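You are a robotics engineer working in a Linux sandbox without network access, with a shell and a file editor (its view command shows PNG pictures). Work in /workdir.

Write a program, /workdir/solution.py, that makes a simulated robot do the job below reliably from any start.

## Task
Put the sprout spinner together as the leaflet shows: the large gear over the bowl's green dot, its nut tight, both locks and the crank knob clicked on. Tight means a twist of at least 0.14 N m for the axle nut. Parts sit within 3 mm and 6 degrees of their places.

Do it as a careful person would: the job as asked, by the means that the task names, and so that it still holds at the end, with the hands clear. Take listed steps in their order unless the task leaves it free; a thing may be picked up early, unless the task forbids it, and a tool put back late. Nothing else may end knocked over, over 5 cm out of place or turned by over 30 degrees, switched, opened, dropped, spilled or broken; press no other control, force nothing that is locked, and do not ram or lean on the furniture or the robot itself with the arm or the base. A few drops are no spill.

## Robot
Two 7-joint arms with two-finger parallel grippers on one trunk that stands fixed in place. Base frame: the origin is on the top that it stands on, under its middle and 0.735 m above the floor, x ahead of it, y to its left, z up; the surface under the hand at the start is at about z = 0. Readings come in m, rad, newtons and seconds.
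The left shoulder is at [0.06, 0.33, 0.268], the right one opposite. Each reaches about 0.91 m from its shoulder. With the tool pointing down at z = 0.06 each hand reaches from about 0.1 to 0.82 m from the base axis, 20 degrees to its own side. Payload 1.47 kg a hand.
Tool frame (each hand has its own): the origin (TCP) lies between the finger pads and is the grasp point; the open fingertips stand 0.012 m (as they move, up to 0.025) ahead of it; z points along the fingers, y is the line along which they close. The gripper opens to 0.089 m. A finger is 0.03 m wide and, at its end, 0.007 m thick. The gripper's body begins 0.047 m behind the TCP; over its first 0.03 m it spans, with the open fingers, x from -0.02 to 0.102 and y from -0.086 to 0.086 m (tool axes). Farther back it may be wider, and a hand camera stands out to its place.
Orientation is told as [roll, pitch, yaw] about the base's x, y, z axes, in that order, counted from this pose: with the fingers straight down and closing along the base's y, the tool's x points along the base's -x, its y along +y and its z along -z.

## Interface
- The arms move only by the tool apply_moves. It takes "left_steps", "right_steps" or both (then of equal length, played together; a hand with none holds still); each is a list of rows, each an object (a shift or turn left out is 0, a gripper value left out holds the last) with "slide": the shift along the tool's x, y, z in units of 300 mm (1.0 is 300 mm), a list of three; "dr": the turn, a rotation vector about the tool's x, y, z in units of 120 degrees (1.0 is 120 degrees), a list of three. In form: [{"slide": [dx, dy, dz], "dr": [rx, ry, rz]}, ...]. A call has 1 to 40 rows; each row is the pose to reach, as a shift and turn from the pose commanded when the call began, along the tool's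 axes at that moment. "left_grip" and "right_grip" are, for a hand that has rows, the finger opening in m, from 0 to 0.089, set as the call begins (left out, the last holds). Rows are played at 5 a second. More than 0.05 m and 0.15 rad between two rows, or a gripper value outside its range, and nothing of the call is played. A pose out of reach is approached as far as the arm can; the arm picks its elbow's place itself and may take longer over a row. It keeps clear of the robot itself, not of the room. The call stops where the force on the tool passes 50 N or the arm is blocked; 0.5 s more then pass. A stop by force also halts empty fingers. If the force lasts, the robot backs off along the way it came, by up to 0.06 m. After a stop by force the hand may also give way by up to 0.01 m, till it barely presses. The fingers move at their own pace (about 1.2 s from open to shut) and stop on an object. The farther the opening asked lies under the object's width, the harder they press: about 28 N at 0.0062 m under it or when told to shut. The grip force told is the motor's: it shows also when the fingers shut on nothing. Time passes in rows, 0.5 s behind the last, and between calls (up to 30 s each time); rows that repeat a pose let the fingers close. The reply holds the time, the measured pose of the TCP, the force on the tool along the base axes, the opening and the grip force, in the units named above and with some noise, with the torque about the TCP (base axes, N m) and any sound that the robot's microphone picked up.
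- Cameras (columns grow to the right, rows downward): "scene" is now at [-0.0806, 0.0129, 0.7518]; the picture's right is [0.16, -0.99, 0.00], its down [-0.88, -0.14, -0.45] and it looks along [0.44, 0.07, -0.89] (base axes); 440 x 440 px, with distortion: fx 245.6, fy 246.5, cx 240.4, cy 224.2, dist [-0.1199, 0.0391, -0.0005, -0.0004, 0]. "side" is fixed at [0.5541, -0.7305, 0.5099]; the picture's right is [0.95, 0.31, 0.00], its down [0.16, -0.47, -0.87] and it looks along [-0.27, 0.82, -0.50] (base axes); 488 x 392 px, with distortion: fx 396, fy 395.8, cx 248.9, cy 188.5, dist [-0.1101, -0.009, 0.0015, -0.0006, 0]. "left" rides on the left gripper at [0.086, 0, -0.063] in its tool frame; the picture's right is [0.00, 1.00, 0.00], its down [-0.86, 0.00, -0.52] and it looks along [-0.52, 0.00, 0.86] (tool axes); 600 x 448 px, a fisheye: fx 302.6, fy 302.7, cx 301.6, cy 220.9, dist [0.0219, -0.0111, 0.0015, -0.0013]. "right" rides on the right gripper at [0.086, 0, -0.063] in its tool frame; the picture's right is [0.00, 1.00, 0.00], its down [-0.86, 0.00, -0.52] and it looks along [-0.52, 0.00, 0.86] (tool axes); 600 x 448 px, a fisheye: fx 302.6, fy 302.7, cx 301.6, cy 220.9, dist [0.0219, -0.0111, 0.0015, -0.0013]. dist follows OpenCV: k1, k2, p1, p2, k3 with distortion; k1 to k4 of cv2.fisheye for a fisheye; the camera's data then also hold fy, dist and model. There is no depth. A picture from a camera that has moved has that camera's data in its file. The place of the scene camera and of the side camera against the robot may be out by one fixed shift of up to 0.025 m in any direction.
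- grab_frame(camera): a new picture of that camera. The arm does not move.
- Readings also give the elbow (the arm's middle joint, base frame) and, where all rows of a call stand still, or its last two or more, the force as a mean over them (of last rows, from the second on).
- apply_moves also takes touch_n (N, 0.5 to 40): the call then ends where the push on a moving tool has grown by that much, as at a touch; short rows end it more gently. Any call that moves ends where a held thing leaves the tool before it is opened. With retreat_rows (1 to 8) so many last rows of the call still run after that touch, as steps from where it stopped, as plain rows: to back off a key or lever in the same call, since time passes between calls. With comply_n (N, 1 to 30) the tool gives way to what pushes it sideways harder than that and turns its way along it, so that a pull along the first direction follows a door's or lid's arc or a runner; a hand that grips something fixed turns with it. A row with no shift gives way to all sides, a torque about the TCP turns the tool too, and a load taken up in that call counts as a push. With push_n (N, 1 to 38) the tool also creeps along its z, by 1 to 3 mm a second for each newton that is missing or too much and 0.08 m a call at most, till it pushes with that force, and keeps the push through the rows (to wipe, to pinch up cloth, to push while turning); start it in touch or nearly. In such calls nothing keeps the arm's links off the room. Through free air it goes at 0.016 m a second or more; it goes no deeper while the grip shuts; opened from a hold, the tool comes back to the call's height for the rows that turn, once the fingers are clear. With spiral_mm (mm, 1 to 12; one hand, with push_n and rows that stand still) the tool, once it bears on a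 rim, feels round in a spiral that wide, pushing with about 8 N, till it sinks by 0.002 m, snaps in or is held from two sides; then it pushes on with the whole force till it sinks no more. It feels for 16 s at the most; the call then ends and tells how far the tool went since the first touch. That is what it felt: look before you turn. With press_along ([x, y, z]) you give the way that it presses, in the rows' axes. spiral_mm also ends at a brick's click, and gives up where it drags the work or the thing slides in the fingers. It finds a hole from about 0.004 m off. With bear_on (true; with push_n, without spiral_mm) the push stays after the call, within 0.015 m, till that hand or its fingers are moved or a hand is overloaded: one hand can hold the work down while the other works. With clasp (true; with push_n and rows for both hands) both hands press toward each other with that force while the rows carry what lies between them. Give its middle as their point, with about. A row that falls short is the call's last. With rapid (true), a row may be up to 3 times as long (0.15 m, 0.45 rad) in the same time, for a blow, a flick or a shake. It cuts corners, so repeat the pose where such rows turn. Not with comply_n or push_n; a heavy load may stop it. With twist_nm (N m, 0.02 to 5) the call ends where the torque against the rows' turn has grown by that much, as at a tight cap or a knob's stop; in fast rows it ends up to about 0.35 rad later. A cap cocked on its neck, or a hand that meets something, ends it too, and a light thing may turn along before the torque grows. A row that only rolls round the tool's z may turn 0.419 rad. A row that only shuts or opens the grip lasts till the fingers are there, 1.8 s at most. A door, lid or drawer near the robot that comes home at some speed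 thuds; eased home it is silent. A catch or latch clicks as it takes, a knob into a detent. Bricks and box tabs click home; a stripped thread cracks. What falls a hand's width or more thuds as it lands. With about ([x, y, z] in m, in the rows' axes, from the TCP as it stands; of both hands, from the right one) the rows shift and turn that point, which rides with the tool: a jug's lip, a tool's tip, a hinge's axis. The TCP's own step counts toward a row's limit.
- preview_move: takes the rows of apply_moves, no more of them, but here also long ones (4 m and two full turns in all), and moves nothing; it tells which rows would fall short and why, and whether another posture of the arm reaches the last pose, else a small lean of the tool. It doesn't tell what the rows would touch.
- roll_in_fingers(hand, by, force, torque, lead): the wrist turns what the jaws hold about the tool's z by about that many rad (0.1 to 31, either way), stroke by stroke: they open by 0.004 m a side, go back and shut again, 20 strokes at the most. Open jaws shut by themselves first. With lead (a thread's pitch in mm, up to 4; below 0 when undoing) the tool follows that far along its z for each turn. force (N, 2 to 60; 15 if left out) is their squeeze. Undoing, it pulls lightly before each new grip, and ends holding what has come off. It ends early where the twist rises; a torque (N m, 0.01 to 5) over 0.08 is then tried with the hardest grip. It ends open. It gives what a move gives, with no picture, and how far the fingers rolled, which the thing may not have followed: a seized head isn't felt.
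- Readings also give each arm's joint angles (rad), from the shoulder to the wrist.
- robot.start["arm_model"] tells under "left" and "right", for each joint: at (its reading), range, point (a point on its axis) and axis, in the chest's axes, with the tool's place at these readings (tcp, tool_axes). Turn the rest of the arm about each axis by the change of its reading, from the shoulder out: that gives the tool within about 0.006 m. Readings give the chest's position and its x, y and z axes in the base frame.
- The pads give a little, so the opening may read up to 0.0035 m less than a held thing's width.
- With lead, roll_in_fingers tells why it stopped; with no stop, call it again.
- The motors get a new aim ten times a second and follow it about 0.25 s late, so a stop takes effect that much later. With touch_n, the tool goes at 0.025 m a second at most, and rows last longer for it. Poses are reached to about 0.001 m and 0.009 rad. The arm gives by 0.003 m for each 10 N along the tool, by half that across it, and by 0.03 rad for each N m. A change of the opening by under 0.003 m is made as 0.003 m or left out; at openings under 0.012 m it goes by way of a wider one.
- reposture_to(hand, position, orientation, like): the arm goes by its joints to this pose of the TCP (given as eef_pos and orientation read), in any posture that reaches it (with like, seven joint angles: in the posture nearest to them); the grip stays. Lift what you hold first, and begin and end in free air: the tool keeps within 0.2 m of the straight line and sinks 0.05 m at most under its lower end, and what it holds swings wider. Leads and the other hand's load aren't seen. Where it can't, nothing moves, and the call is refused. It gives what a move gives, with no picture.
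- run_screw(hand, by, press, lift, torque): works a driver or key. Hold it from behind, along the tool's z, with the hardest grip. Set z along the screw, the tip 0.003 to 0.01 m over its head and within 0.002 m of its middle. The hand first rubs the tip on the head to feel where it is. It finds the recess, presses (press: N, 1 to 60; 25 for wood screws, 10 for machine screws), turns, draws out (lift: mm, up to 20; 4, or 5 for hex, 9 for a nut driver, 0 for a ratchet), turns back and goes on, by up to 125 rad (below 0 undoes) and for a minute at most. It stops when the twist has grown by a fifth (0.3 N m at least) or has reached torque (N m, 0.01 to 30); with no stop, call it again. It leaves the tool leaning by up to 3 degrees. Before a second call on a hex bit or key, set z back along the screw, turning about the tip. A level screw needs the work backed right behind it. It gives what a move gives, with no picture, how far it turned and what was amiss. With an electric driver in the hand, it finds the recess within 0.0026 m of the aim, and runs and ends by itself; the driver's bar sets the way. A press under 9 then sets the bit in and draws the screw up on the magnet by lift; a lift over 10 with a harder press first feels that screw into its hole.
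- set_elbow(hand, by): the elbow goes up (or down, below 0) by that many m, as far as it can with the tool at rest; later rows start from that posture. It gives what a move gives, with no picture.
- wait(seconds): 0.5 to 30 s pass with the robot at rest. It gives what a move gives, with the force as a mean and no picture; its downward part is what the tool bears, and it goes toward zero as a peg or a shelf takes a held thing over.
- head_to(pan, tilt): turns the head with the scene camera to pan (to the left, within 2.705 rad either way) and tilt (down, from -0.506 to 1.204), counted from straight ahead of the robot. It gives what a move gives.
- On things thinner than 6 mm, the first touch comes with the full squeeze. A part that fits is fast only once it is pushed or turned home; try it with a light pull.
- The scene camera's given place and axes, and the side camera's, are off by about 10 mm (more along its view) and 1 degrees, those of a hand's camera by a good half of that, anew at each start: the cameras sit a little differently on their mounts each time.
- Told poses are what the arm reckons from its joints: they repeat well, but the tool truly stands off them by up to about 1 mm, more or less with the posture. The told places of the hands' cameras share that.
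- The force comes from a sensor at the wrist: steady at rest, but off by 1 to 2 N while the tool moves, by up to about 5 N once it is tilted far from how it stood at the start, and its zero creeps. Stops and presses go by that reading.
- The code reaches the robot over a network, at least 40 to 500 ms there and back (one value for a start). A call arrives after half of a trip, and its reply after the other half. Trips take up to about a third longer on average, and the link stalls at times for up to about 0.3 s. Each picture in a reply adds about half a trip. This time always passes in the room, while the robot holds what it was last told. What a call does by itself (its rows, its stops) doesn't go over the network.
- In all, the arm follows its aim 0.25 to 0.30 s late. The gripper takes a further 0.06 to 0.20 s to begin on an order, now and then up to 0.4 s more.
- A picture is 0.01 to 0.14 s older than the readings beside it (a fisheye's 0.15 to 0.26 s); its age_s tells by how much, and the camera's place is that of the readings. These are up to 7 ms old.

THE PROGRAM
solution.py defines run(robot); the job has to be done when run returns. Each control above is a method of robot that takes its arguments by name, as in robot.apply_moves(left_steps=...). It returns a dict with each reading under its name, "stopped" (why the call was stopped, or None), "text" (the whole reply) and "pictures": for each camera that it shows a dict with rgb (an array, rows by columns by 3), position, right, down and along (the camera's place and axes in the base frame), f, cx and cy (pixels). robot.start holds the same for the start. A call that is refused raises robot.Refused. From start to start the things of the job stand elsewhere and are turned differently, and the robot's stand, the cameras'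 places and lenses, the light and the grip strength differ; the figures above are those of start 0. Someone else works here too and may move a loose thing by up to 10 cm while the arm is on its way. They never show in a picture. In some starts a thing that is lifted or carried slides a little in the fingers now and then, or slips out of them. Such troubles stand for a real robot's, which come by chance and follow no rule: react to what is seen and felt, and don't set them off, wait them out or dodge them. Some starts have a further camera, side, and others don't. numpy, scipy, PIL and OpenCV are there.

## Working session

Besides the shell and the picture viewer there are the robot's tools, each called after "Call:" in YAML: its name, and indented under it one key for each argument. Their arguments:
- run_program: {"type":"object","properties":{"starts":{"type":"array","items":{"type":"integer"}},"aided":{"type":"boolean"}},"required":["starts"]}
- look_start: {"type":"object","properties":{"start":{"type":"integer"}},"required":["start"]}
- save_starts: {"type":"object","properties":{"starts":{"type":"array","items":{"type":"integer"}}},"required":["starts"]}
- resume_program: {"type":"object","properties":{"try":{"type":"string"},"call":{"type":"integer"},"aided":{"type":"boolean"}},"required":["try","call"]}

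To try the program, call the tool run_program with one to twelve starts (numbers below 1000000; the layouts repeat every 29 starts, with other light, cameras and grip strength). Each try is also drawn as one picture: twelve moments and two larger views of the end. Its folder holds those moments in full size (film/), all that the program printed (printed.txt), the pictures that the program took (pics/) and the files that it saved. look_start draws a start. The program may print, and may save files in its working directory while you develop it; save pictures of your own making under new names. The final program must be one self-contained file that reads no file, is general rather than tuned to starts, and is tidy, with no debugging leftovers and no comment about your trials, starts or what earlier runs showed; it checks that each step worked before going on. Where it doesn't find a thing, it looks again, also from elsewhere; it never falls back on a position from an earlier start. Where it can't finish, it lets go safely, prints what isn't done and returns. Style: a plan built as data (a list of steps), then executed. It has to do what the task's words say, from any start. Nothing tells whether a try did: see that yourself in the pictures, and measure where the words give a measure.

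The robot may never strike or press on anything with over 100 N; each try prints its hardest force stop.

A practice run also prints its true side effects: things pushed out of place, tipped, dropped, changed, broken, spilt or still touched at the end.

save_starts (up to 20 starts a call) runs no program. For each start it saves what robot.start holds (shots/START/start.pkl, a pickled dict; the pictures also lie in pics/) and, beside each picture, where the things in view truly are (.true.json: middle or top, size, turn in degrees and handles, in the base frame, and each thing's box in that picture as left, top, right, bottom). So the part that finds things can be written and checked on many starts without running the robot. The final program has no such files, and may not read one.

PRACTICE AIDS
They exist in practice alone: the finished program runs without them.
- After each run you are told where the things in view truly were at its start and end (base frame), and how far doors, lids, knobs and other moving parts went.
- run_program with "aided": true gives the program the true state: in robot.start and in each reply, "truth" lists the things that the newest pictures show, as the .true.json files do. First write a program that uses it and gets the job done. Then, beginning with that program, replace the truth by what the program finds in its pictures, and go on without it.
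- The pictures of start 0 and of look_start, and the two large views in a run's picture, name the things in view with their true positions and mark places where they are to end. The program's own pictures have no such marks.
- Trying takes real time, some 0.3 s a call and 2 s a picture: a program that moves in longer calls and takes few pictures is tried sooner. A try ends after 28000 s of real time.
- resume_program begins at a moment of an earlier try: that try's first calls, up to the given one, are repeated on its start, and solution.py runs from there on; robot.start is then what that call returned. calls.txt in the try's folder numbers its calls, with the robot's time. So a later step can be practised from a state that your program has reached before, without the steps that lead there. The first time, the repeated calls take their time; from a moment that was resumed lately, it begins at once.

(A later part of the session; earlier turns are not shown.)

```bash
cd /workdir; cat dev/src/80_looking.py dev/src/90_plan.py
```

```text
# ---------------------------------------------------------------- looking

TABLE_LOW, TABLE_HIGH = np.array([-0.06, -1.05]), np.array([0.66, 1.05])
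SURE, PLAUSIBLE = 0.42, 0.27
STRAIGHT_DOWN = 0.54
SEARCH_RADIUS = 0.13


def from_above(directions):
    return 2 * ramp(directions[:, 2], 0.99, 0.8) + 3 * ramp(directions[:, 2], 0.8, 0.5)


def from_aside(views, point, elevation=52 * DEG):
    """A cost for directions of view that prefers a slant and a new side."""
    def cost(directions):
        nearest = np.max([directions @ unit(view.eye - point) for view in views], 0)
        return 3 * abs(np.arcsin(directions[:, 2]) - elevation) + 6 * ramp(nearest, math.cos(40 * DEG), math.cos(15 * DEG))
    return cost


def from_near(direction):
    return lambda directions: 8 * (1 - directions @ unit(direction))


def look_at(space, point, distance, preference, thing=None):
    """A picture of a point from whichever free hand gets one most easily, with a `preference` for where from."""
    options = []
    for arm, farther in itertools.product([arm for arm in space.arms if not arm.load], (0, 0.05, 0.11)):
        tools = arm.facing(point, distance + farther, circle(18)[:, None], STRAIGHT_DOWN + 0.27 * np.arange(-3, 3))
        directions = unit(place_of(tools @ arm.lens) - point)
        sight = point + directions[:, None] * np.linspace(0.03, distance, 12)[:, None]
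        sight = np.concatenate([sight, np.zeros(sight.shape[:-1] + (1,))], -1)
        free = np.minimum(space.clearance(sight, [thing]), apart(sight, space.columns))
        options.append((arm, tools, preference(directions) + 15 * farther + 3 * ramp(free, 0.012, 0)))
    return space.snap(space.reach_best(options))


def view_of(space, thing, view):
    """The view less all that may hide the thing: parts mounted after it, and others that are nearer to the camera."""
    below = (space.mounted if space.on_spinner(thing) else []) + [thing]
    below = below[:below.index(thing) + 1]
    hiders = [other for other in space.parts if other not in below and (
        other in space.mounted and thing in space.mounted or length(other.middle - view.eye) < length(thing.middle - view.eye))]
    bowl = next((other for other in below if other.kind is BOWL), None)
    return view.without(hiders, bowl if bowl is not thing and thing.middle[2] < BOWL.height + 0.01 else None)


def look_twice(space, thing):
    """A picture of a thing from above and one from aside."""
    distance = 0.15 + 0.6 * thing.kind.radius
    views = [look_at(space, thing.middle, distance, from_above, thing)]
    return views + [look_at(space, thing.middle, distance, from_aside(views, thing.middle), thing)]


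def photograph_table(space, ahead=0.33):
    """Overlapping pictures of the whole table, taken from the hands along a line some way ahead of the robot."""
    span, views = GROUND[space.room.table][:, 1], []
    for aside in (0.42, 0.2, 0, -0.2, -0.42):
        point = np.array([ahead, (span.min() + span.max()) / 2 + aside, 0])
        azimuths = (np.arange(-40, 41, 20) + np.array([[0], [180]])).reshape(-1, 1) * DEG
        options = [(arm, arm.facing(point, 0.44, azimuths, np.array([0.4, STRAIGHT_DOWN])), 0) for arm in space.arms]
        with contextlib.suppress(Blocked):
            views.append(space.snap(space.reach_best(options)))
            views[-1].learn_cast(WORK_STRIP)
    if len(views) < 3:
        raise Trouble('the hands get too few pictures of the table')
    return views


def nearest_views(views, point):
    return sorted(views, key=lambda view: length(view.eye - point) + 1 - view.sees(point + 0.03 * heading(circle(8))).mean())


def promise(space, place):
    """From 0 to 1: less for a place inside something else, or one where a close look has found nothing."""
    looks = sum(length((place - empty)[:2]) < 0.03 for empty in space.empty_places)
    return ramp(space.room.distance(place[None])[0], -0.012, 0.025) * 0.2 ** looks


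def take_stock(space, kinds, known):
    """Rough poses of loose parts in the pictures of the whole table, leaving out those that do not show."""
    things = []
    for kind in kinds:
        views = [view.without(known + things) for view in space.overview]
        candidates = sorted([(likeness * (promise(space, place) if kind.small else 1), place) for likeness, place in
                             sightings(kind, views, TABLE_LOW, TABLE_HIGH)[:12]], key=lambda candidate: -candidate[0])
        fits = [(likeness, recognise(kind, place, nearest_views(views, place)[:1], space.boards))
                for likeness, place in candidates[:4] if likeness > 0.3 * candidates[0][0]]
        fits = [pair for pair in fits if kind.small or kind.colour != 'white' or pair[1].quality > 0.24]
        if fits:
            things.append(Thing(kind, max(fits, key=lambda pair: pair[0] * pair[1].quality ** 0.7)[1].pose))
    return things


def chart_table(space):
    """Lists the boards and the loose parts anew from the pictures of the whole table, and charts what else stands there."""
    wanted = list(PARTS)
    for thing in space.mounted:
        wanted.remove(thing.kind)
    space.boards = find_boards(space.overview, TABLE_LOW, TABLE_HIGH)
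    space.parts = space.mounted + take_stock(space, [kind for kind in wanted if not kind.small], space.mounted)
    space.room = Room(space.overview, space.parts + space.boards, 0.01)
    space.parts += take_stock(space, [kind for kind in wanted if kind.small], space.parts)


def first_look(space):
    """Charts the room from the pictures at the start, and then the table from the hands."""
    cameras = {arm.name: arm.camera for arm in space.arms}
    views = [View(picture, cameras.get(name) or Camera(), space.start_balls)
             for name, picture in space.link.robot.start['pictures'].items()]
    for view in views:
        view.learn_cast(WORK_STRIP)
    space.room = Room(views, [], 0.04)
    for arm in space.arms:
        arm.set_fingers(WIDEST)
    space.overview = photograph_table(space)
    chart_table(space)


def calibrate(space, arm, bowl):
    """Learns how a hand's camera sits on its mount, from pictures of the bowl taken while the hand turns above it."""
    out = (bowl.middle - arm.base) * [1, 1, 0]
    place = arm.base + unit(out) * np.clip(length(out), 0.3, 0.6) + 0.215 * Z
    azimuths = angle_about(Z, X, -out) + np.array([-2.3, -0.77, 0.77, 2.3]) * np.sign(arm.q[6] or 1)
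    stops = [pose(turn(Z, azimuth + np.array([0, -0.2, 0.2])) @ FINGERS_DOWN, place) for azimuth in azimuths]
    views = []
    for tools in stops + [arm.facing(place_of(bowl.pose) + BOWL.height * Z, 0.17, circle(12), STRAIGHT_DOWN)]:
        with contextlib.suppress(Blocked):
            views.append(space.snap(space.reach_best([(arm, tools, 0)])))
    far = [view for view in space.overview if view.camera is arm.camera]
    for group, reaches in ((views, (16, 12, 8, 6, 5)), (views + far, (3, 2, 2, 1.5))):
        bowl.pose = fit(BOWL, bowl.pose, group, slack(8, 0, 0, 5), reaches, camera=arm.camera).pose
        for view in views + far:
            view.mask_robot()
    if len(views) < 3 or min(fit(BOWL, bowl.pose, [view], slack(0.5), (2, 2)).quality for view in views) < PLAUSIBLE:
        arm.camera.mount = pose()
        raise Lost(f'the {arm.name} camera does not show the bowl where it was')
    return place_of(fit(BOWL, bowl.pose, views, slack(8, 0, 0, 5), FINE).pose)


def calibrate_cameras(space):
    """Calibrates both hands, and shifts their told places so that they agree on where the bowl is."""
    places = np.array([calibrate(space, arm, next_part(space, BOWL)) for arm in space.arms])
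    if length(places[0] - places[1]) > 6 * MM:
        raise Lost('the hands do not agree on where the bowl is')
    for arm, place in zip(space.arms, places):
        arm.camera.offset = places.mean(0) - place
    chart_table(space)


def next_part(space, kind, near=np.zeros(3)):
    things = [thing for thing in space.loose if thing.kind is kind]
    if not things:
        raise Lost(f'the {kind.name} is not in sight')
    return min(things, key=lambda thing: length(thing.middle - near))


def fits_nearby(space, thing, views):
    """Fits of a loose part: where it was last seen, anywhere near on the table, and then in or on the spinner."""
    kind, middle = thing.kind, thing.middle
    if thing.bottom > 3 * BOARD_TOP or space.on_spinner(thing):
        yield refine(kind, thing.pose, [view_of(space, thing, view) for view in views], slack(3, 4, 8, 10))
    others = [other for other in space.parts if other is not thing]
    table = [view.without([other for other in others if other.kind is kind
                           or length(other.middle - view.eye) < length(middle - view.eye)]) for view in views]
    level = min(middle[2], BOARD_TOP + kind.extent) + 3 * MM if kind.height < 0.05 else None
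    places = [place for _, place in sightings(kind, table, middle - SEARCH_RADIUS, middle + SEARCH_RADIUS, level)[:3]]
    places.sort(key=lambda place: length(place - middle))
    if not places or length((places[0] - middle)[:2]) > 5 * MM:
        places.insert(0, middle)
    for place in places:
        yield recognise(kind, place, table, space.boards)
    if len(views) > 1 and space.mounted and length((middle - space.mounted[0].middle)[:2]) < 0.1 + SEARCH_RADIUS:
        hiders = [other for other in others if other.kind is kind or other not in space.mounted]
        yield recognise_aloft(kind, space.mounted[0].middle, [view.without(hiders) for view in views])


def best_nearby(space, thing, views):
    """The first sure fit of a loose part or, failing one, the best."""
    best = Fit(thing.pose)
    for found in fits_nearby(space, thing, views):
        best = max(best, found, key=lambda other: other.quality)
        if best.quality > SURE:
            break
    return best


def check_neighbours(space, thing, views):
    """Brings the poses of the loose parts round a thing up to date."""
    for other in space.loose:
        if other is not thing and length(other.middle - thing.middle) < 0.2:
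            showing = [view for view in views if view_of(space, other, view).sees(other.middle)[0]]
            if showing and max(coverage(other.kind, other.pose, view) for view in showing) < 0.3:
                found = best_nearby(space, other, showing)
                if found.quality > SURE:
                    other.pose = found.pose


def locate(space, thing):
    """Sets a loose part's pose from close pictures, looking from farther off while it does not show."""
    kind, distance = thing.kind, 0.15 + 0.6 * thing.kind.radius
    for wider in (0.14 * thing.fallen, 0.1, 0):
        views = []
        for _ in range(2):
            preference = from_aside(views, thing.middle) if views else from_above
            views.append(look_at(space, thing.middle, distance + wider, preference, thing))
            found = best_nearby(space, thing, views)
            if found.quality > PLAUSIBLE:
                thing.pose, wider = found.pose, 0
        thing.fallen = False
        if found.quality > PLAUSIBLE and all(
                fit(kind, thing.pose, [view_of(space, thing, view)], slack(0.5, 0.5), (2, 2)).quality > 0.18 for view in views):
            check_neighbours(space, thing, views)
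            return find_open_end(space, thing, views) if kind is LOCK else None
    space.empty_places.append(thing.middle)
    raise Lost(f'the {kind.name} is not where it was seen')


def find_open_end(space, thing, views):
    """Turns a lock's pose end for end if its bore shows at the top, looking along it if neither end shows."""
    for _ in range(3):
        evidence = hole_evidence(thing.kind, thing.pose, [view_of(space, thing, view) for view in views])
        if abs(evidence) > 0.4:
            thing.pose = thing.pose @ about(thing.kind.middle, spin(X, math.pi * (evidence < 0)))
            return
        axis, fresh = axis_of(thing.pose), from_aside(views, thing.middle, 40 * DEG)
        views.append(look_at(space, thing.middle, 0.15, lambda d: fresh(d) + 8 * (1 - abs(d @ axis)), thing))
    raise Trouble(f'the ends of the {thing.kind.name} cannot be told apart')


def dot_evidence(space, bowl, T, view):
    """Up to 1 where a view shows the green dot where this pose of the bowl has it, down to -1 where it shows none."""
    spot, outward = carry(T, GREEN_DOT), unit(-T[:3, 1] - 0.18 * Z)
    view = view.without([thing for thing in space.parts if thing is not bowl and dot(thing.middle - spot, outward) > 0])
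    patch = carry(T, GREEN_DOT + np.array(list(itertools.product(range(-6, 7, 2), [0], range(-6, 7, 2)))) * MM)
    green = (sample(view.colour('green'), view.project(patch)) > 0.5).mean()
    return view.sees(patch).all() * ramp(unit(view.eye - spot) @ outward, 0.1, 0.4) * (2 * ramp(green, 0.02, 0.2) - 1)


def find_green_dot(space):
    """Finds the bowl, with its pose turned so that the green dot is where GREEN_DOT says."""
    bowl = next_part(space, BOWL)
    locate(space, bowl)
    near, far = sorted([bowl.pose, bowl.pose @ spin(Z, math.pi)], key=lambda T: carry(T, GREEN_DOT)[0])
    evidence = 0
    for T, sign in ((near, 1), (far, -1)):
        view = look_at(space, carry(T, GREEN_DOT), 0.18, from_near(Z - T[:3, 1]), bowl)
        if fit(BOWL, T, [view], slack(1, 0, 0, 1), FINE).quality < 0.2:
            raise Lost('the bowl is not where it was seen')
        evidence += sign * dot_evidence(space, bowl, T, view)
        if evidence > 0.6:
            break
    if abs(evidence) < 0.6:
        raise Trouble('the green dot does not show on either side of the bowl')
    bowl.pose, space.mounted = near if evidence > 0 else far, [bowl]
# ---------------------------------------------------------------- the plan

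ATTEMPTS = 7
SEARCH_LINES = (0.33, 0.2, 0.42)


@dataclass(frozen=True)
class Step:
    text: str
    action: object
    arguments: tuple = ()


def fitting(text, *seat, **more):
    return Step(text, mount, (Seat(*seat, **more),))


PLAN = [
    Step('look over the table', first_look),
    Step('calibrate the hand cameras', calibrate_cameras),
    Step('find the bowl and its green dot', find_green_dot),
    fitting('basket onto the centre pin', BASKET, BOWL, (0, 0), (120, 24, 10), rest),
    fitting('drive disc onto the basket', DISC, BOWL, (0, 0), (120, 71, 64), rest),
    fitting('lid on, its axle over the green dot', LID, BOWL, (0, 0), (130, 110, 85.6), rest),
    fitting('click the first lock on', LOCK, LID, EARS[0], (125, 103, 92), click, travel=1.5),
    fitting('click the second lock on', LOCK, LID, EARS[1], (125, 103, 92), click, travel=1.5),
    fitting('small gear onto the shaft', SMALL_GEAR, LID, (0, 0), (132, 110, 90), rest, sweep=35),
    fitting('large gear onto the axle', LARGE_GEAR, LID, AXLE, (135, 115, 90), rest, sweep=8),
    fitting('screw the nut tight', NUT, LID, AXLE, (135, 115, 111), screw_tight, sweep=45, travel=6.5),
    fitting('click the knob onto the crank pin', KNOB, LARGE_GEAR, CRANK, (155, 111, 99.5), click, travel=1.5),
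    Step('take the hands clear', withdraw),
]


def carry_out(space, step):
    """Tries a step, clearing up after each failure and searching the table for what is lost. Tells whether it was done."""
    lost, lines = False, itertools.cycle(SEARCH_LINES)
    for _ in range(ATTEMPTS):
        try:
            recover(space)
            if lost:
                space.overview, lost = photograph_table(space, next(lines)), False
                chart_table(space)
            step.action(space, *step.arguments)
            return True
        except Exception as trouble:
            print(f'{step.text}: {trouble}')
            lost |= isinstance(trouble, Lost)
    return False


def run(robot):
    space = Workspace(robot)
    for index, step in enumerate(PLAN):
        if not carry_out(space, step):
            give_up(space)
            print('Not done:', '; '.join(step.text for step in PLAN[index:]))
            return
    print('The spinner is put together.')
```

```bash
cd /workdir; cat dev/src/85_handling.py
```

```text
# ---------------------------------------------------------------- handling parts

GUARD_FORCE, LIGHT_PUSH = 6, 4
NUT_TORQUE = 0.19


@dataclass(frozen=True)
class Seat:
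    """Where and how a part is fitted: on which `host`, and `at` which place of it in millimetres.

    `heights` are those of the part's foot above the table, in millimetres: where it clears all that is mounted, where
    it may first touch, and where pushing lightly leaves it. `sweep` is how many degrees it is turned to and fro to
    find its way in. `finish` makes it fast and lets go of it, which takes it down by `travel` more.
    """
    kind: Kind
    host: Kind
    at: tuple
    heights: tuple
    finish: object
    sweep: float = 0
    travel: float = 0

    @property
    def tolerance(self):
        """How far off its height the part may seem, and still be in and not caught on something."""
        return min((self.heights[1] - self.heights[2]) / 2, 4.5) * MM

    def pose(self, space):
        host = levelled(space.mounted_part(self.host).pose)
        T = host @ shift(np.array([*self.at, self.heights[2]]) * MM - host[2, 3] * Z)
        return meshed(T, space.mounted_part(SMALL_GEAR).pose) if self.kind is LARGE_GEAR else T

    def site(self, space):
        return Site(self.pose(space), (self.heights[0] - self.heights[2]) * MM, self.sweep * DEG, self.finish is screw_tight)


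def meshed(large, small):
    """The large gear's pose, turned so that its teeth pass between those of the small one."""
    toward = angle_about(Z, X, place_of(large - small))
    phase = (yaw_of(small) - toward) * SMALL_GEAR.teeth + (yaw_of(large) - toward - math.pi) * LARGE_GEAR.teeth
    return large @ spin(Z, wrap(math.pi - phase) / LARGE_GEAR.teeth)


def pick_up(space, thing, arm, tool):
    kind, grip, lift = thing.kind, inverse(thing.pose) @ tool, present_site(space, thing).lift
    arm.set_fingers(ajar(kind))
    space.travel(arm, backed(tool), [tool])
    found = fit(kind, thing.pose, [view_of(space, thing, space.snap(arm))], slack(1, 0.3, 1, 0.5), (4, *FINE))
    if found.quality < 0.2 or length(carry(found.pose, kind.middle) - thing.middle) > 4 * MM:
        raise Trouble(f'the {kind.name} is no longer where it was')
    tool, thing.pose = found.pose @ grip, found.pose
    if arm.feel_to(tool @ shift(-0.012 * Z), 5 * MM, GUARD_FORCE) or arm.feel_to(tool, 2 * MM, GUARD_FORCE):
        space.setbacks.append((arm, backed(tool)))
        raise Trouble(f'the fingers met something on their way to the {kind.name}')
    arm.settle(tool)
    arm.set_fingers(0)
    if not -3.5 * MM < arm.gap - shut(kind) < 2.5 * MM:
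        space.setbacks.append((arm, backed(tool)))
        raise Trouble(f'the fingers did not shut on the {kind.name} as they should')
    arm.load, arm.hold, arm.grip = thing, centred(kind, inverse(arm.tool) @ thing.pose), grip
    if arm.feel_to(shift(lift * Z) @ arm.tool, 5 * MM, 2 * GUARD_FORCE):
        raise Trouble(f'the {kind.name} does not lift')


def centred(kind, hold):
    """A part's pose in the tool, as the pads leave it: its band midway between them and flat against them."""
    band = np.array([*kind.band.at, np.mean(kind.band.z)]) * MM
    flat = unit(axis_of(hold) * [1, 0, 1])
    R = Rotation.from_rotvec(np.cross(axis_of(hold), flat)).as_matrix() @ hold[:3, :3]
    if kind.eared:
        R = turn(flat, wrap(angle_about(flat, R[:, 1], Y), math.pi)) @ R
    return pose(R, carry(hold, band) * [1, 0, 1] - R @ band)


def check_hold(arm, view):
    """Corrects the pose of the held part by what the hand's own camera shows of it, by much only on good evidence."""
    thing, closing = arm.load, arm.tool[:3, 1]
    axes = np.c_[np.cross(closing, axis_of(thing.pose)), closing, axis_of(thing.pose)]
    near, far = (fit(thing.kind, thing.pose, [view], leeway * ([MM] * 3 + [DEG] * 3) + 1e-6, reaches, axes) for leeway, reaches in (
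        (np.array([0.7, 0.1, 0.8, 0.1, 1, 2 * bool(thing.kind.teeth)]), (4, *FINE)),
        (np.array([1.5, 0.1, 4, 0.1, 4, 2 * bool(thing.kind.teeth)]), (12, 8, 5, *FINE))))
    found = far if far.quality > 1.3 * near.quality else near
    if found.quality > PLAUSIBLE:
        thing.pose, arm.hold = found.pose, inverse(arm.tool) @ found.pose


def placings(space, arm, site):
    """The poses that the held part may have at a site, and a cost for each."""
    kind = arm.load.kind
    frames = alike(kind, site.pose)
    if kind not in (LID, LARGE_GEAR):
        frames = frames @ spin(Z, angle_about(Z, arm.grip[:3, 1], Y))
    return frames, site.costs(space, arm.load, [arm], frames @ arm.grip)[0]


def carry_to(space, arm, site):
    """Brings the held part to above a site, and gives the pose that it is to have there."""
    frames, costs = placings(space, arm, site)
    above = shift(site.lift * Z) @ frames @ inverse(arm.hold)
    space.reach_best([(arm, above, costs)], then=lambda tool: [shift(-site.lift * Z) @ tool, backed(tool)])
    return frames[np.argmin([arm.miss(tool) for tool in above])]


def let_go(arm):
    """Opens the fingers a little, draws the hand back along them, and opens them wide."""
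    thing, arm.load = arm.load, None
    arm.set_fingers(ajar(thing.kind) if thing else min(arm.gap + 12 * MM, WIDEST))
    arm.feel_to(backed(arm.tool), 5 * MM, 2 * GUARD_FORCE)
    arm.set_fingers(WIDEST)


def put_down(space, arm, site):
    target = carry_to(space, arm, site)
    check_hold(arm, space.snap(arm))
    tool = target @ inverse(arm.hold)
    if not arm.feel_to(shift(6 * MM * Z) @ tool, 5 * MM, GUARD_FORCE):
        arm.feel_to(shift(-4 * MM * Z) @ tool, 0.8 * MM, 2)
    let_go(arm)


def move_spinner(space, T):
    """Slides and turns all that is mounted so that the spinner's body comes to a pose, or to that pose turned round."""
    body = spinner_body(space).pose
    motion = shift(place_of(T - body) * [1, 1, 0]) @ about(place_of(body), spin(Z, wrap(yaw_of(T) - yaw_of(body), math.pi)))
    for thing in space.mounted:
        thing.pose = motion @ thing.pose


def spinner_body(space):
    """The part to know the spinner's place by: its lid if that is on, and else its bowl."""
    return [thing for thing in space.mounted if thing.kind.eared][-1]


def check_spinner(space, view):
    """Corrects the place of the spinner by what a view shows of it; False if it is not where it was."""
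    body = spinner_body(space)
    found = fit(body.kind, body.pose, [view_of(space, body, view)], slack(1.5, 0.7, 0.1, 0.5), (5, *FINE))
    if found.quality < 1.2 * PLAUSIBLE or found.share_seen < 0.1:
        return False
    move_spinner(space, found.pose)
    return True


def find_spinner(space):
    """Finds the spinner anew with a free hand."""
    body, top = spinner_body(space), [thing for thing in space.mounted if thing.kind.radius > 0.05][-1]
    for search in (False, True, True):
        if search:
            view, centre = look_at(space, top.middle, 0.36, from_above, top), top.middle
            for _, place in sightings(top.kind, [view], centre - 0.2, centre + 0.2, top.pose[2, 3] + top.kind.rings[0].z * MM)[:1]:
                move_spinner(space, shift(place - centre) @ body.pose)
        views = [view_of(space, body, view) for view in look_twice(space, body)]
        found = refine(body.kind, scan(body.kind, [body.pose], views, 2.5 * MM), views, slack(3, 0.1, 0.1, 10))
        if found.quality > PLAUSIBLE:
            return move_spinner(space, found.pose)
    raise Trouble('the spinner is not in sight')


def find_crank_pin(space):
    """Sets the turn of the large gear from pictures that show its crank pin beyond doubt."""
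    gear, views = space.mounted_part(LARGE_GEAR), []
    for lean in (0.15, 0, 0.35, -0.3):
        view = look_at(space, carry(gear.pose, np.r_[CRANK, 21] * MM), 0.16, from_near(Z + lean * gear.pose[:3, 0]), gear)
        views.append(view_of(space, gear, view))
        found = refine(LARGE_GEAR, gear.pose, views, slack(1, 0.5, 0.5, 5), rough=False)
        if found.quality < PLAUSIBLE:
            find_spinner(space)
            views.clear()
            continue
        second, best = np.sort(mark_evidence(LARGE_GEAR, found.pose, views)[1])[-2:]
        if best > max(1.5, 1.4 * second):
            gear.pose = levelled(found.pose)
            return
    if not space.on_spinner(next_part(space, KNOB)):
        raise Trouble('the crank pin does not show')


def slide_on(arm, seat, target):
    """Lowers the held part onto its seat, feeling for the way in where it does not go by itself; False if there is none."""
    def tool_at(height):
        return shift(Z * (height - target[2, 3])) @ target @ inverse(arm.hold)

    def short():
        return arm.load.pose[2, 3] - target[2, 3]

    def turn_to(angle):
        now = angle_about(Z, tool_at(0)[:3, 1], arm.tool[:3, 1])
        arm.press(LIGHT_PUSH, list(about(place_of(target), spin(Z, np.linspace(0, angle - now, 11)[1:])) @ arm.tool))

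    ready = tool_at(seat.heights[1] * MM + 4 * MM)
    arm.go(tool_at(arm.load.pose[2, 3]))
    if arm.feel_to(ready, 5 * MM, GUARD_FORCE):
        return False
    arm.settle(ready)
    arm.feel_to(tool_at(target[2, 3] - MM), MM, 3)
    turning = [functools.partial(turn_to, share * seat.sweep * DEG) for share in (0.5, 1, 0.3, -0.4, -1, 0) if seat.kind.teeth]
    spiral = functools.partial(arm.press, 10, spiral_mm=4)
    for tactic in [functools.partial(arm.press, LIGHT_PUSH), *turning, spiral, *turning]:
        before = short()
        tactic()
        while -7 * MM < short() < before - 1.5 * MM:
            before = short()
            arm.press(LIGHT_PUSH)
        if short() < seat.tolerance:
            return short() > -7 * MM
    return False


def rest(space, arm):
    arm.press(8)
    let_go(arm)


def push_till_click(space, arm, thing, forces):
    """Pushes ever harder till one more part has clicked on. The push leans toward the arm's base, since the arm gives
    outward, and toward the middle of the bowl, which would else tip."""
    outward = (thing.middle - space.mounted[0].middle) * [1, 1, 0]
    lean = 0.2 * arm.tool[2, 2] * unit((thing.middle - arm.base) * [1, 1, 0]) - 0.15 * unit(outward) * ramp(length(outward), 0.06, 0.09)
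    before = space.link.clicks
    for force in forces:
        if space.link.clicks <= before:
            arm.press(force, lean=lean)


def push_with_fingertips(space, thing):
    tools = pose(turn(Z, circle(24)) @ FINGERS_DOWN, carry(thing.pose, thing.kind.height * Z) + (fingertip(0) + 0.035) * Z)
    arm = space.reach_best([(arm, tools, 0) for arm in space.arms], then=lambda tool: [shift(-0.035 * Z) @ tool])
    start = min(tools, key=arm.miss)
    arm.set_fingers(0)
    arm.settle(start)
    if arm.feel_to(shift(-0.04 * Z) @ start, 2 * MM, 3):
        push_till_click(space, arm, thing, (18, 25, 33))
    arm.go(start)
    arm.set_fingers(WIDEST)


def click(space, arm):
    """Pushes the part home: in the grip, and then with the shut fingertips on its top if it is not fast."""
    thing, wanted = arm.load, space.clicks_wanted + 1
    if space.link.clicks < wanted:
        push_till_click(space, arm, thing, (14, 18, 22))
    let_go(arm)
    for _ in range(2):
        if space.link.clicks < wanted:
            push_with_fingertips(space, thing)
    if space.link.clicks < wanted:
        raise Trouble(f'the {thing.kind.name} does not click')


def secure(space):
    """Clicks on again any part that was heard to pop off."""
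    for thing in [thing for thing in space.mounted if thing.kind in CLICKING] * 2:
        if space.link.clicks < space.clicks_wanted:
            push_with_fingertips(space, thing)
    if space.link.clicks < space.clicks_wanted:
        raise Trouble('a part that was clicked on has come loose')


def screw_tight(space, arm):
    """Turns the nut down till it takes the torque."""
    arm.load = None
    for _ in range(4):
        reply = arm.command('roll_in_fingers', hand=arm.name, by=25, lead=1.0, torque=NUT_TORQUE)
        if 'rose to the torque' in reply['text']:
            let_go(arm)
            return
    raise Trouble('the nut does not get tight')


def inspect(space, thing, seat):
    """Looks at a part that was let go of at its seat, and counts it as mounted if it sits there."""
    target = shift(-seat.travel * MM * Z) @ seat.pose(space)
    thing.pose = pose(turn(Z, yaw_of(thing.pose)), place_of(target))
    space.mounted.append(thing)
    views = [view_of(space, thing, view) for view in look_twice(space, thing)]
    space.mounted.remove(thing)
    found, *raised = (refine(thing.kind, shift(height * MM * Z) @ thing.pose, views, leeway, rough=False) for height, leeway in (
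        (0, slack(1, 0.7, 0.5, 5)), *((height, slack(1.5, 2, 2, 5)) for height in (6, 10, 14, 19))))
    astray = max(raised, key=lambda other: other.quality)
    if astray.quality > max(1.25 * found.quality, PLAUSIBLE) and length(place_of(astray.pose - target)) > 3.5 * MM:
        thing.pose = astray.pose
        raise Trouble(f'the {thing.kind.name} does not sit in its place')
    if found.quality < 0.2:
        raise Lost(f'the {thing.kind.name} does not show at its seat')
    thing.pose = pose(turn(Z, yaw_of(found.pose)), np.r_[found.pose[:2, 3], target[2, 3]])
    space.mounted.append(thing)


def fetch(space, seat):
    """Gets a part into a hand with a grip that suits its seat, by way of the table where it needs a new grip."""
    thing = next_part(space, seat.kind, place_of(seat.pose(space)))
    for _ in range(4):
        locate(space, thing)
        seat_site = seat.site(space)
        arm, tool, site = next_move(space, thing, seat_site)
        pick_up(space, thing, arm, tool)
        if site is seat_site:
            return arm
        put_down(space, arm, site)
    raise Trouble(f'the {seat.kind.name} was put down too often')


def aim(space, arm, seat):
    """Brings the held part to above its seat, checks on both, and gives the pose that the part is to have."""
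    for searched in (False, True):
        target = inverse(seat.pose(space)) @ carry_to(space, arm, seat.site(space))
        view = space.snap(arm)
        check_hold(arm, view)
        if check_spinner(space, view) or searched:
            return seat.pose(space) @ target
        find_spinner(space)


def lift_clear(arm):
    arm.feel_to(shift(max(0.135 - arm.load.bottom, 0.01) * Z) @ arm.tool, 5 * MM, 2 * GUARD_FORCE)


def mount(space, seat):
    """Brings a part to its seat, fits it and checks it."""
    secure(space)
    if seat.kind is KNOB:
        find_crank_pin(space)
    arm = fetch(space, seat)
    thing = arm.load
    for _ in range(2):
        if slide_on(arm, seat, aim(space, arm, seat)):
            seat.finish(space, arm)
            return inspect(space, thing, seat)
        lift_clear(arm)
    raise Trouble(f'the {seat.kind.name} does not go onto its seat')


def withdraw(space):
    """Takes both hands well away from the spinner."""
    secure(space)
    for arm in space.arms:
        if not space.make_way(arm, np.array([[*space.mounted[0].middle, 0.16]])):
            print(f'The {arm.name} hand stays near the spinner.')


def recover(space):
    """Leaves both hands empty and clear, with what they held lying on the table."""
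    for arm in space.arms:
        if arm.load:
            lift_clear(arm)
            put_down(space, arm, min(resting_sites(space, arm.load),
                                     key=lambda site: placings(space, arm, site)[1].min() + 2 * tilt_of(site.pose)))
        elif space.room and arm.gap < WIDEST - 4 * MM:
            let_go(arm)


def give_up(space):
    """Sets down whatever is still held: on a free spot or else straight below."""
        recover(space)
    for arm in space.arms:
        if arm.load:
            with contextlib.suppress(Trouble):
                arm.feel_to(shift(-arm.load.bottom * Z) @ arm.tool, 3 * MM, 3)
                let_go(arm)
```

```bash
cd /workdir; cp -r dev/src dev/src_023; cat dev/dbg.py dev/rec.py dev/ed.py; cat dev/E.py | head -150
```

```text
# ---- practice only: tracing
_R = None
_NAMES = {'bowl': 'spinner bowl', 'basket': 'spinner basket', 'drive disc': 'drive disc', 'lid': 'spinner lid', 'small gear': 'small gear',
          'large gear': 'large gear', 'lock': 'lid lock', 'nut': 'axle nut', 'knob': 'black crank knob'}
_truth = {}
def _vs(thing, T=None):
    T = thing.pose if T is None else T
    mid = carry(T, thing.kind.middle); s = f'{thing.kind.name} mid{np.round(mid * 1000, 1).tolist()} tilt {tilt_of(T) / DEG:.1f} yaw {yaw_of(T) / DEG:.1f}'
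    c = [t for t in _truth.get('t', []) if t['name'].startswith(_NAMES.get(thing.kind.name, '?'))]
    if c:
        t = min(c, key=lambda t: length(np.array(t.get('centre', t.get('middle', [9, 9, 9]))) - mid))
        if 'centre' in t: s += f" ERR{np.round((carry(T, Z * (thing.kind.skin[:, 2].max() / 2)) - t['centre']) * 1000, 1).tolist()} ttilt {t.get('tilt', 0)} tyaw {t.get('yaw')}"
    return s
def _trace(name, after=None, owner=None):
    f = getattr(owner, name) if owner else globals()[name]
    def g(*a, **k):
        old = _R.tag; _R.tag = name if not owner else old; t0 = _time.process_time()
        if not owner: log(f'> {name}', *[x.kind.name for x in a if hasattr(x, 'kind')], *[x.name for x in a if isinstance(x, Arm)])
        try: r = f(*a, **k)
        except Trouble as e:
            log(f'< {name} TROUBLE {e}'); raise
        finally: _R.tag = old
        if after: log(f'< {name} cpu {_time.process_time() - t0:.1f}', after(r, *a, **k))
        return r
    g.__name__ = name
    if owner: setattr(owner, name, g)
    else: globals()[name] = g
    return g
def _grip(r, space, thing, seat):
    arm, tool, site = r; g = inverse(thing.pose) @ tool; k = thing.kind
    c = carry(inverse(g), np.array([*k.band.at, np.mean(k.band.z)]) * MM)
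    return (f"{arm.name} a{math.atan2(-(g[:3, 2] @ np.cross(g[:3, 1], Z)), -g[2, 2]) / DEG:.0f} u{c[0] * 1000:.0f} d{(fingertip(shut(k)) - c[2]) * 1000:.1f} "
            f"t{tilt_of(tool @ spin(X, math.pi)) / DEG:.0f} " + ('SEAT' if site is seat else f'RELAY{tilt_of(site.pose) / DEG:.0f} {np.round(place_of(site.pose), 3).tolist()}'))
_fits = []
_fit0 = fit
def fit(*a, **k):
    r = _fit0(*a, **k); _fits.append(r); del _fits[:-3]; return r
def _last(): return f'q {_fits[-1].quality:.2f} seen {_fits[-1].share_seen:.2f}'
_refine0 = refine
def refine(kind, T, views, leeway, **k):
    r = _refine0(kind, T, views, leeway, **k)
    if _R.tag in ('inspect', 'find_spinner', 'find_crank_pin'): log(f'   refine q {r.quality:.2f} seen {r.share_seen:.2f}', _vs(Thing(kind, r.pose)))
    return r
_hold0 = check_hold
def check_hold(arm, view):
    h0 = arm.hold; _hold0(arm, view); d = untwist(inverse(h0) @ arm.hold)
    log('< check_hold', f'q {_fits[-2].quality:.2f} seen {_fits[-2].share_seen:.2f} far {_fits[-1].quality:.2f}', 'change', np.round(np.r_[d[:3] * 1000, d[3:] / DEG], 1).tolist(), _vs(arm.load))
_marks0 = mark_evidence
def mark_evidence(kind, T, views):
    r = _marks0(kind, T, views)
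    if _R.tag == 'find_crank_pin': log('   marks', np.round(np.sort(r[1])[-3:], 2).tolist())
    return r
_snap0 = Workspace.snap
def _snap(space, arm):
    _R.state = lambda: {'parts': [(t.kind.name, t.pose) for t in space.parts], 'mounted': [space.parts.index(t) for t in space.mounted],
                        'boards': [(b.kind.solids[0].core, b.pose) for b in space.boards],
                        'loads': [(space.parts.index(a.load) if a.load else None, a.hold) for a in space.arms],
                        'offsets': [a.camera.offset for a in space.arms], 'fallen': [t.fallen for t in space.parts]}
    return _snap0(space, arm)
Workspace.snap = _snap
_trace('chart_table', lambda r, space: ''.join('\n     ' + _vs(t) for t in space.parts))
_trace('calibrate', lambda r, space, arm, bowl: f'{np.round(untwist(arm.camera.mount) * 1000, 1).tolist()}')
_trace('locate', lambda r, space, thing: _vs(thing))
_trace('best_nearby', lambda r, space, thing, views: f'q {r.quality:.2f} ' + _vs(thing, r.pose))
_trace('next_move', _grip)
_trace('pick_up', lambda r, space, thing, arm, tool: _last() + ' ' + _vs(thing))
_trace('check_spinner', lambda r, space, view: f'{r} ' + _last() + ' ' + _vs(spinner_body(space), _fits[-1].pose))
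_trace('find_crank_pin', lambda r, space: _vs(space.mounted_part(LARGE_GEAR)))
_trace('calibrate_cameras', lambda r, space: f'{np.round(space.arms[0].camera.offset * 1000, 2).tolist()}')
_trace('inspect', lambda r, space, thing, seat: _vs(thing))
_trace('slide_on', lambda r, arm, seat, target: f'{r} short {(arm.load.pose[2, 3] - target[2, 3]) * 1000:.1f} off {np.round(place_of(arm.load.pose - target)[:2] * 1000, 1).tolist()}')
for _n in ('put_down', 'carry_to', 'let_go', 'find_spinner', 'find_open_end', 'photograph_table', 'push_with_fingertips', 'lift_clear', 'give_up', 'recognise_aloft'): _trace(_n)
_trace('travel', owner=Workspace)
_carry_out0 = carry_out
class _P(_pickle.Pickler):
    def persistent_id(self, o):
        if isinstance(o, Kind) and o.name != 'board': return o.name
        if isinstance(o, Recorder): return 'robot'
class _U(_pickle.Unpickler):
    def persistent_load(self, i): return _R if i == 'robot' else next(k for k in (*PARTS, POLE, FLANGE) if k.name == i)
    def find_class(self, m, n): return globals()[n] if n in ('Workspace', 'Link', 'Arm', 'Chain', 'Camera', 'Thing', 'Kind', 'Solid', 'Room', 'View') else super().find_class(m, n)
def carry_out(space, step):
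    i = PLAN.index(step); log(f'=== STEP {i} {step.text} call {_R.n} t={space.link.reading["time"]:.0f}'); _R.tag = step.action.__name__
    if i >= 3:
        try:
            keep = space.overview, space.link.reading, space.room.field
            space.overview, space.link.reading, space.room.field = [], {k: v for k, v in keep[1].items() if k != 'pictures'}, None
            _P(open(f'step{i}.pkl', 'wb')).dump(space)
        except Exception as e: log('checkpoint failed', e)
        space.overview, space.link.reading, space.room.field = keep
    return _carry_out0(space, step)
def print(*a):
    import sys, traceback
    log('PRINT', *a); _builtins.print(*a); e = sys.exc_info()[1]
    if e is not None and not isinstance(e, Trouble): log('CRASH', traceback.format_exc()); _builtins.print('CRASH', traceback.format_exc(limit=-2))
PLAN = [Step(s.text, globals()[s.action.__name__] if s.action.__name__ != 'g' else s.action, s.arguments) for s in PLAN]
_run0 = run
def run(robot):
    global _R, PLAN
    import sys, types, traceback
    m = types.ModuleType(__name__); m.__dict__.update(globals()); sys.modules.setdefault(__name__, m)
    _R = Recorder(robot); _R.on_truth = lambda t: _truth.update(t=t)
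    _pickle.dump(robot.start, open('start.pkl', 'wb'))
    try:
        if 'RESUME' not in globals(): return _run0(_R)
        space = _U(open(RESUME[0], 'rb')).load(); space.link.reading = robot.start
        space.room.field = (ndimage.distance_transform_edt(space.room.heights[..., None] <= np.arange(0, TALLEST + 0.2, CELL)) - 0.5) * CELL
        for step in PLAN[RESUME[1]:RESUME[2]]:
            if not carry_out(space, step): return print('not done')
    except Exception:
        log(traceback.format_exc()); _builtins.print(traceback.format_exc(limit=-3))
    finally: log(f'=== END t={_R.last["time"]:.0f} wall {_time.time() - _R.t0:.0f}')
import pickle as _pickle, time as _time, os as _os, builtins as _builtins
_log = open('log.txt', 'w', buffering=1)
def log(*a): _builtins.print(*a, file=_log)


class Recorder:
    """Practice only: logs every call and keeps every picture with the readings beside it."""
    def __init__(self, robot):
        self.robot, self.Refused, self.start, self.n = robot, robot.Refused, robot.start, 0
        self.last, self.tag, self.shots, self.t0 = robot.start, '', 0, _time.time()
        self.calls = open('calls.pkl', 'wb')
    def __getattr__(self, name):
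        def call(**k):
            short = {a: (len(v) if a.endswith('steps') else np.round(v, 4).tolist() if not isinstance(v, (str, bool)) else v) for a, v in k.items() if a not in ('position', 'orientation', 'like')}
            self.n += 1
            try: r = getattr(self.robot, name)(**k)
            except self.Refused as e:
                log(f'  #{self.n} REFUSED', name, short, e); _pickle.dump((self.n, name, k, str(e)), self.calls); self.calls.flush(); raise
            _pickle.dump((self.n, name, k, {a: v for a, v in r.items() if a != 'pictures'}), self.calls); self.calls.flush()
            if name == 'grab_frame':
                if r.get('truth'): self.on_truth(r['truth'])
                self.shots += 1
                _pickle.dump({'pic': r['pictures'][k['camera']], 'cam': k['camera'], 'truth': r.get('truth'), 'tag': self.tag, 'state': self.state(),
                              'read': {a: v for a, v in self.last.items() if a not in ('pictures', 'arm_model')}}, open(f'v{self.n:04d}.pkl', 'wb'))
                log(f'  #{self.n} snap {k["camera"]} {self.tag}')
            elif name == 'preview_move':
                if 'every row' not in r['text']: log(f'  #{self.n} preview', short, r['text'][:400].replace('\n', ' | '))
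            else:
                self.last = r; h = k.get('hand') or ('left' if 'left_steps' in k else 'right')
                known = ('time', 'chest', 'head pan', 'left_', 'right_', 'stops so far', 'left joints allow', 'right joints allow')
                extra = [l for l in r['text'].split('\n') if not l.startswith(known)]
                f = lambda a, s=1, d=1: np.round(np.array(r[h + '_' + a]) * s, d).tolist()
                log(f'  #{self.n} t={r["time"]:.1f} w={_time.time() - self.t0:.0f} {name[:6]} {short} p{f("eef_pos", 1000)} F{f("contact_force")} M{f("moment", 1, 2)} gap {f("finger_gap", 1000)} q{f("joint angles", 1, 2)}', *extra)
            return r
        return call
def sub(p,a,b,n=1):
    p='/workdir/dev/'+p; s=open(p).read(); assert s.count(a)>=1,(p,a); open(p,'w').write(s.replace(a,b) if n==0 else s.replace(a,b,n))
def cut(p,a,b,new):
    p='/workdir/dev/'+p; s=open(p).read(); i=s.index(a); j=s.index(b,i+1) if b else len(s); open(p,'w').write(s[:i]+new+s[j:])
"""Replay of runs made with dbg.py."""
from D import *
import re as _re
BY={k.name:k for k in PARTS}
TN={'bowl': 'spinner bowl', 'basket': 'spinner basket', 'drive disc': 'drive disc', 'lid': 'spinner lid', 'small gear': 'small gear','large gear': 'large gear', 'lock': 'lid lock', 'nut': 'axle nut', 'knob': 'black crank knob'}
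class Try:
    def __init__(s,name):
        d=s.dir=glob.glob('/workdir/runs/'+name.replace('_','_start'))[0]; s.name=name
        s.st=pickle.load(open(d+'/start.pkl' if os.path.exists(d+'/start.pkl') else f'/workdir/shots/{name.split("_")[1]}/start.pkl','rb'))
        s.w=w=Workspace(FakeRobot(s.st)); s.arms={a.name:a for a in w.arms}; s.log=open(d+'/log.txt').read(); s.cache={}
        s.calls=[(int(n),c,t.strip()) for n,c,t in _re.findall(r'#(\d+) snap (\w+) ?(.*)',s.log)]
        for h,a in s.arms.items(): View(s.st['pictures'][h],a.camera,w.start_balls).learn_cast(WORK_STRIP)
        for h,m in _re.findall(r'> calibrate (?:bowl )?(\w+)(?:(?!> calibrate).)*?< calibrate cpu \S+ (\[.*?\])',s.log,_re.S): s.arms[h].camera.mount=twist(np.array(eval(m))/1000)
        o=_re.findall(r'< calibrate_cameras cpu \S+ (\[.*?\])',s.log)
        if o: w.arms[0].camera.offset=np.array(eval(o[-1]))/1000; w.arms[1].camera.offset=-w.arms[0].camera.offset
        s.survey=s.views('photograph_table')[:5]
        for v in s.survey: v.learn_cast(WORK_STRIP)
        w.overview=s.survey
    def view(s,k):
        if k not in s.cache:
            x=pickle.load(open(f'{s.dir}/v{k:04d}.pkl','rb')); s.w.link.reading=x['read']; a=s.arms[x['cam']]; v=View(x['pic'],a.camera,s.w.robot_balls())
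            v.truth,v.tag,v.cam,v.k,v.tool,v.state=x['truth'],x['tag'],x['cam'],k,a.tool,x.get('state'); s.cache[k]=v
        return s.cache[k]
    def views(s,tag,cam=None): return [s.view(k) for k,c,t in s.calls if t.startswith(tag) and cam in (None,c)]
    def restore(s,v):
        """Puts the workspace into the state that it had when the view was taken."""
        st=v.state; w=s.w; w.parts=[Thing(BY[k],T) for k,T in st['parts']]; w.mounted=[w.parts[i] for i in st['mounted']]
        w.boards=[Thing(Kind('board','board',(rod(0,10,.5,core=c),)),T) for c,T in st['boards']]
        w.link.reading=pickle.load(open(f'{s.dir}/v{v.k:04d}.pkl','rb'))['read']
        for t,f in zip(w.parts,st.get('fallen',[])): t.fallen=f
        for a,(i,h) in zip(w.arms,st['loads']): a.load,a.hold=(w.parts[i] if i is not None else None),h
        return w
def true_of(v,kind,near=np.zeros(3)):
    c=[t for t in v.truth or [] if t['name']==TN[kind.name]]; return min(c,key=lambda t:length(t['centre']-near)) if c else None
def true_pose(v,kind,near=np.zeros(3)):
    t=true_of(v,kind,near); return pose(turn(Z,t['yaw']*DEG),[*t['centre'][:2],t['foot_top_z'][0]])
def cmap(v,name): return cv2.cvtColor(np.uint8(255*v.colour(name)*(.5+.5*v.seen)),cv2.COLOR_GRAY2BGR)
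class _U(pickle.Unpickler):
    def persistent_load(s,i): return FakeRobot(None) if i=='robot' else next(k for k in (*PARTS,POLE,FLANGE) if k.name==i)
    def find_class(s,m,n): return globals()[n] if n in ('Workspace','Link','Arm','Chain','Camera','Thing','Kind','Solid','Room','View') else super().find_class(m,n)
def load_step(name,i):
    w=_U(open(glob.glob('/workdir/runs/'+name.replace('_','_start'))[0]+f'/step{i}.pkl','rb')).load()
    w.room.field=(ndimage.distance_transform_edt(w.room.heights[...,None]<=np.arange(0,TALLEST+.2,CELL))-.5)*CELL
    return w
def calls(name):
    f=open(glob.glob('/workdir/runs/'+name.replace('_','_start'))[0]+'/calls.pkl','rb'); o={}
    while True:
        try: x=pickle.load(f); o[x[0]]=x[1:]
        except EOFError: return o
```

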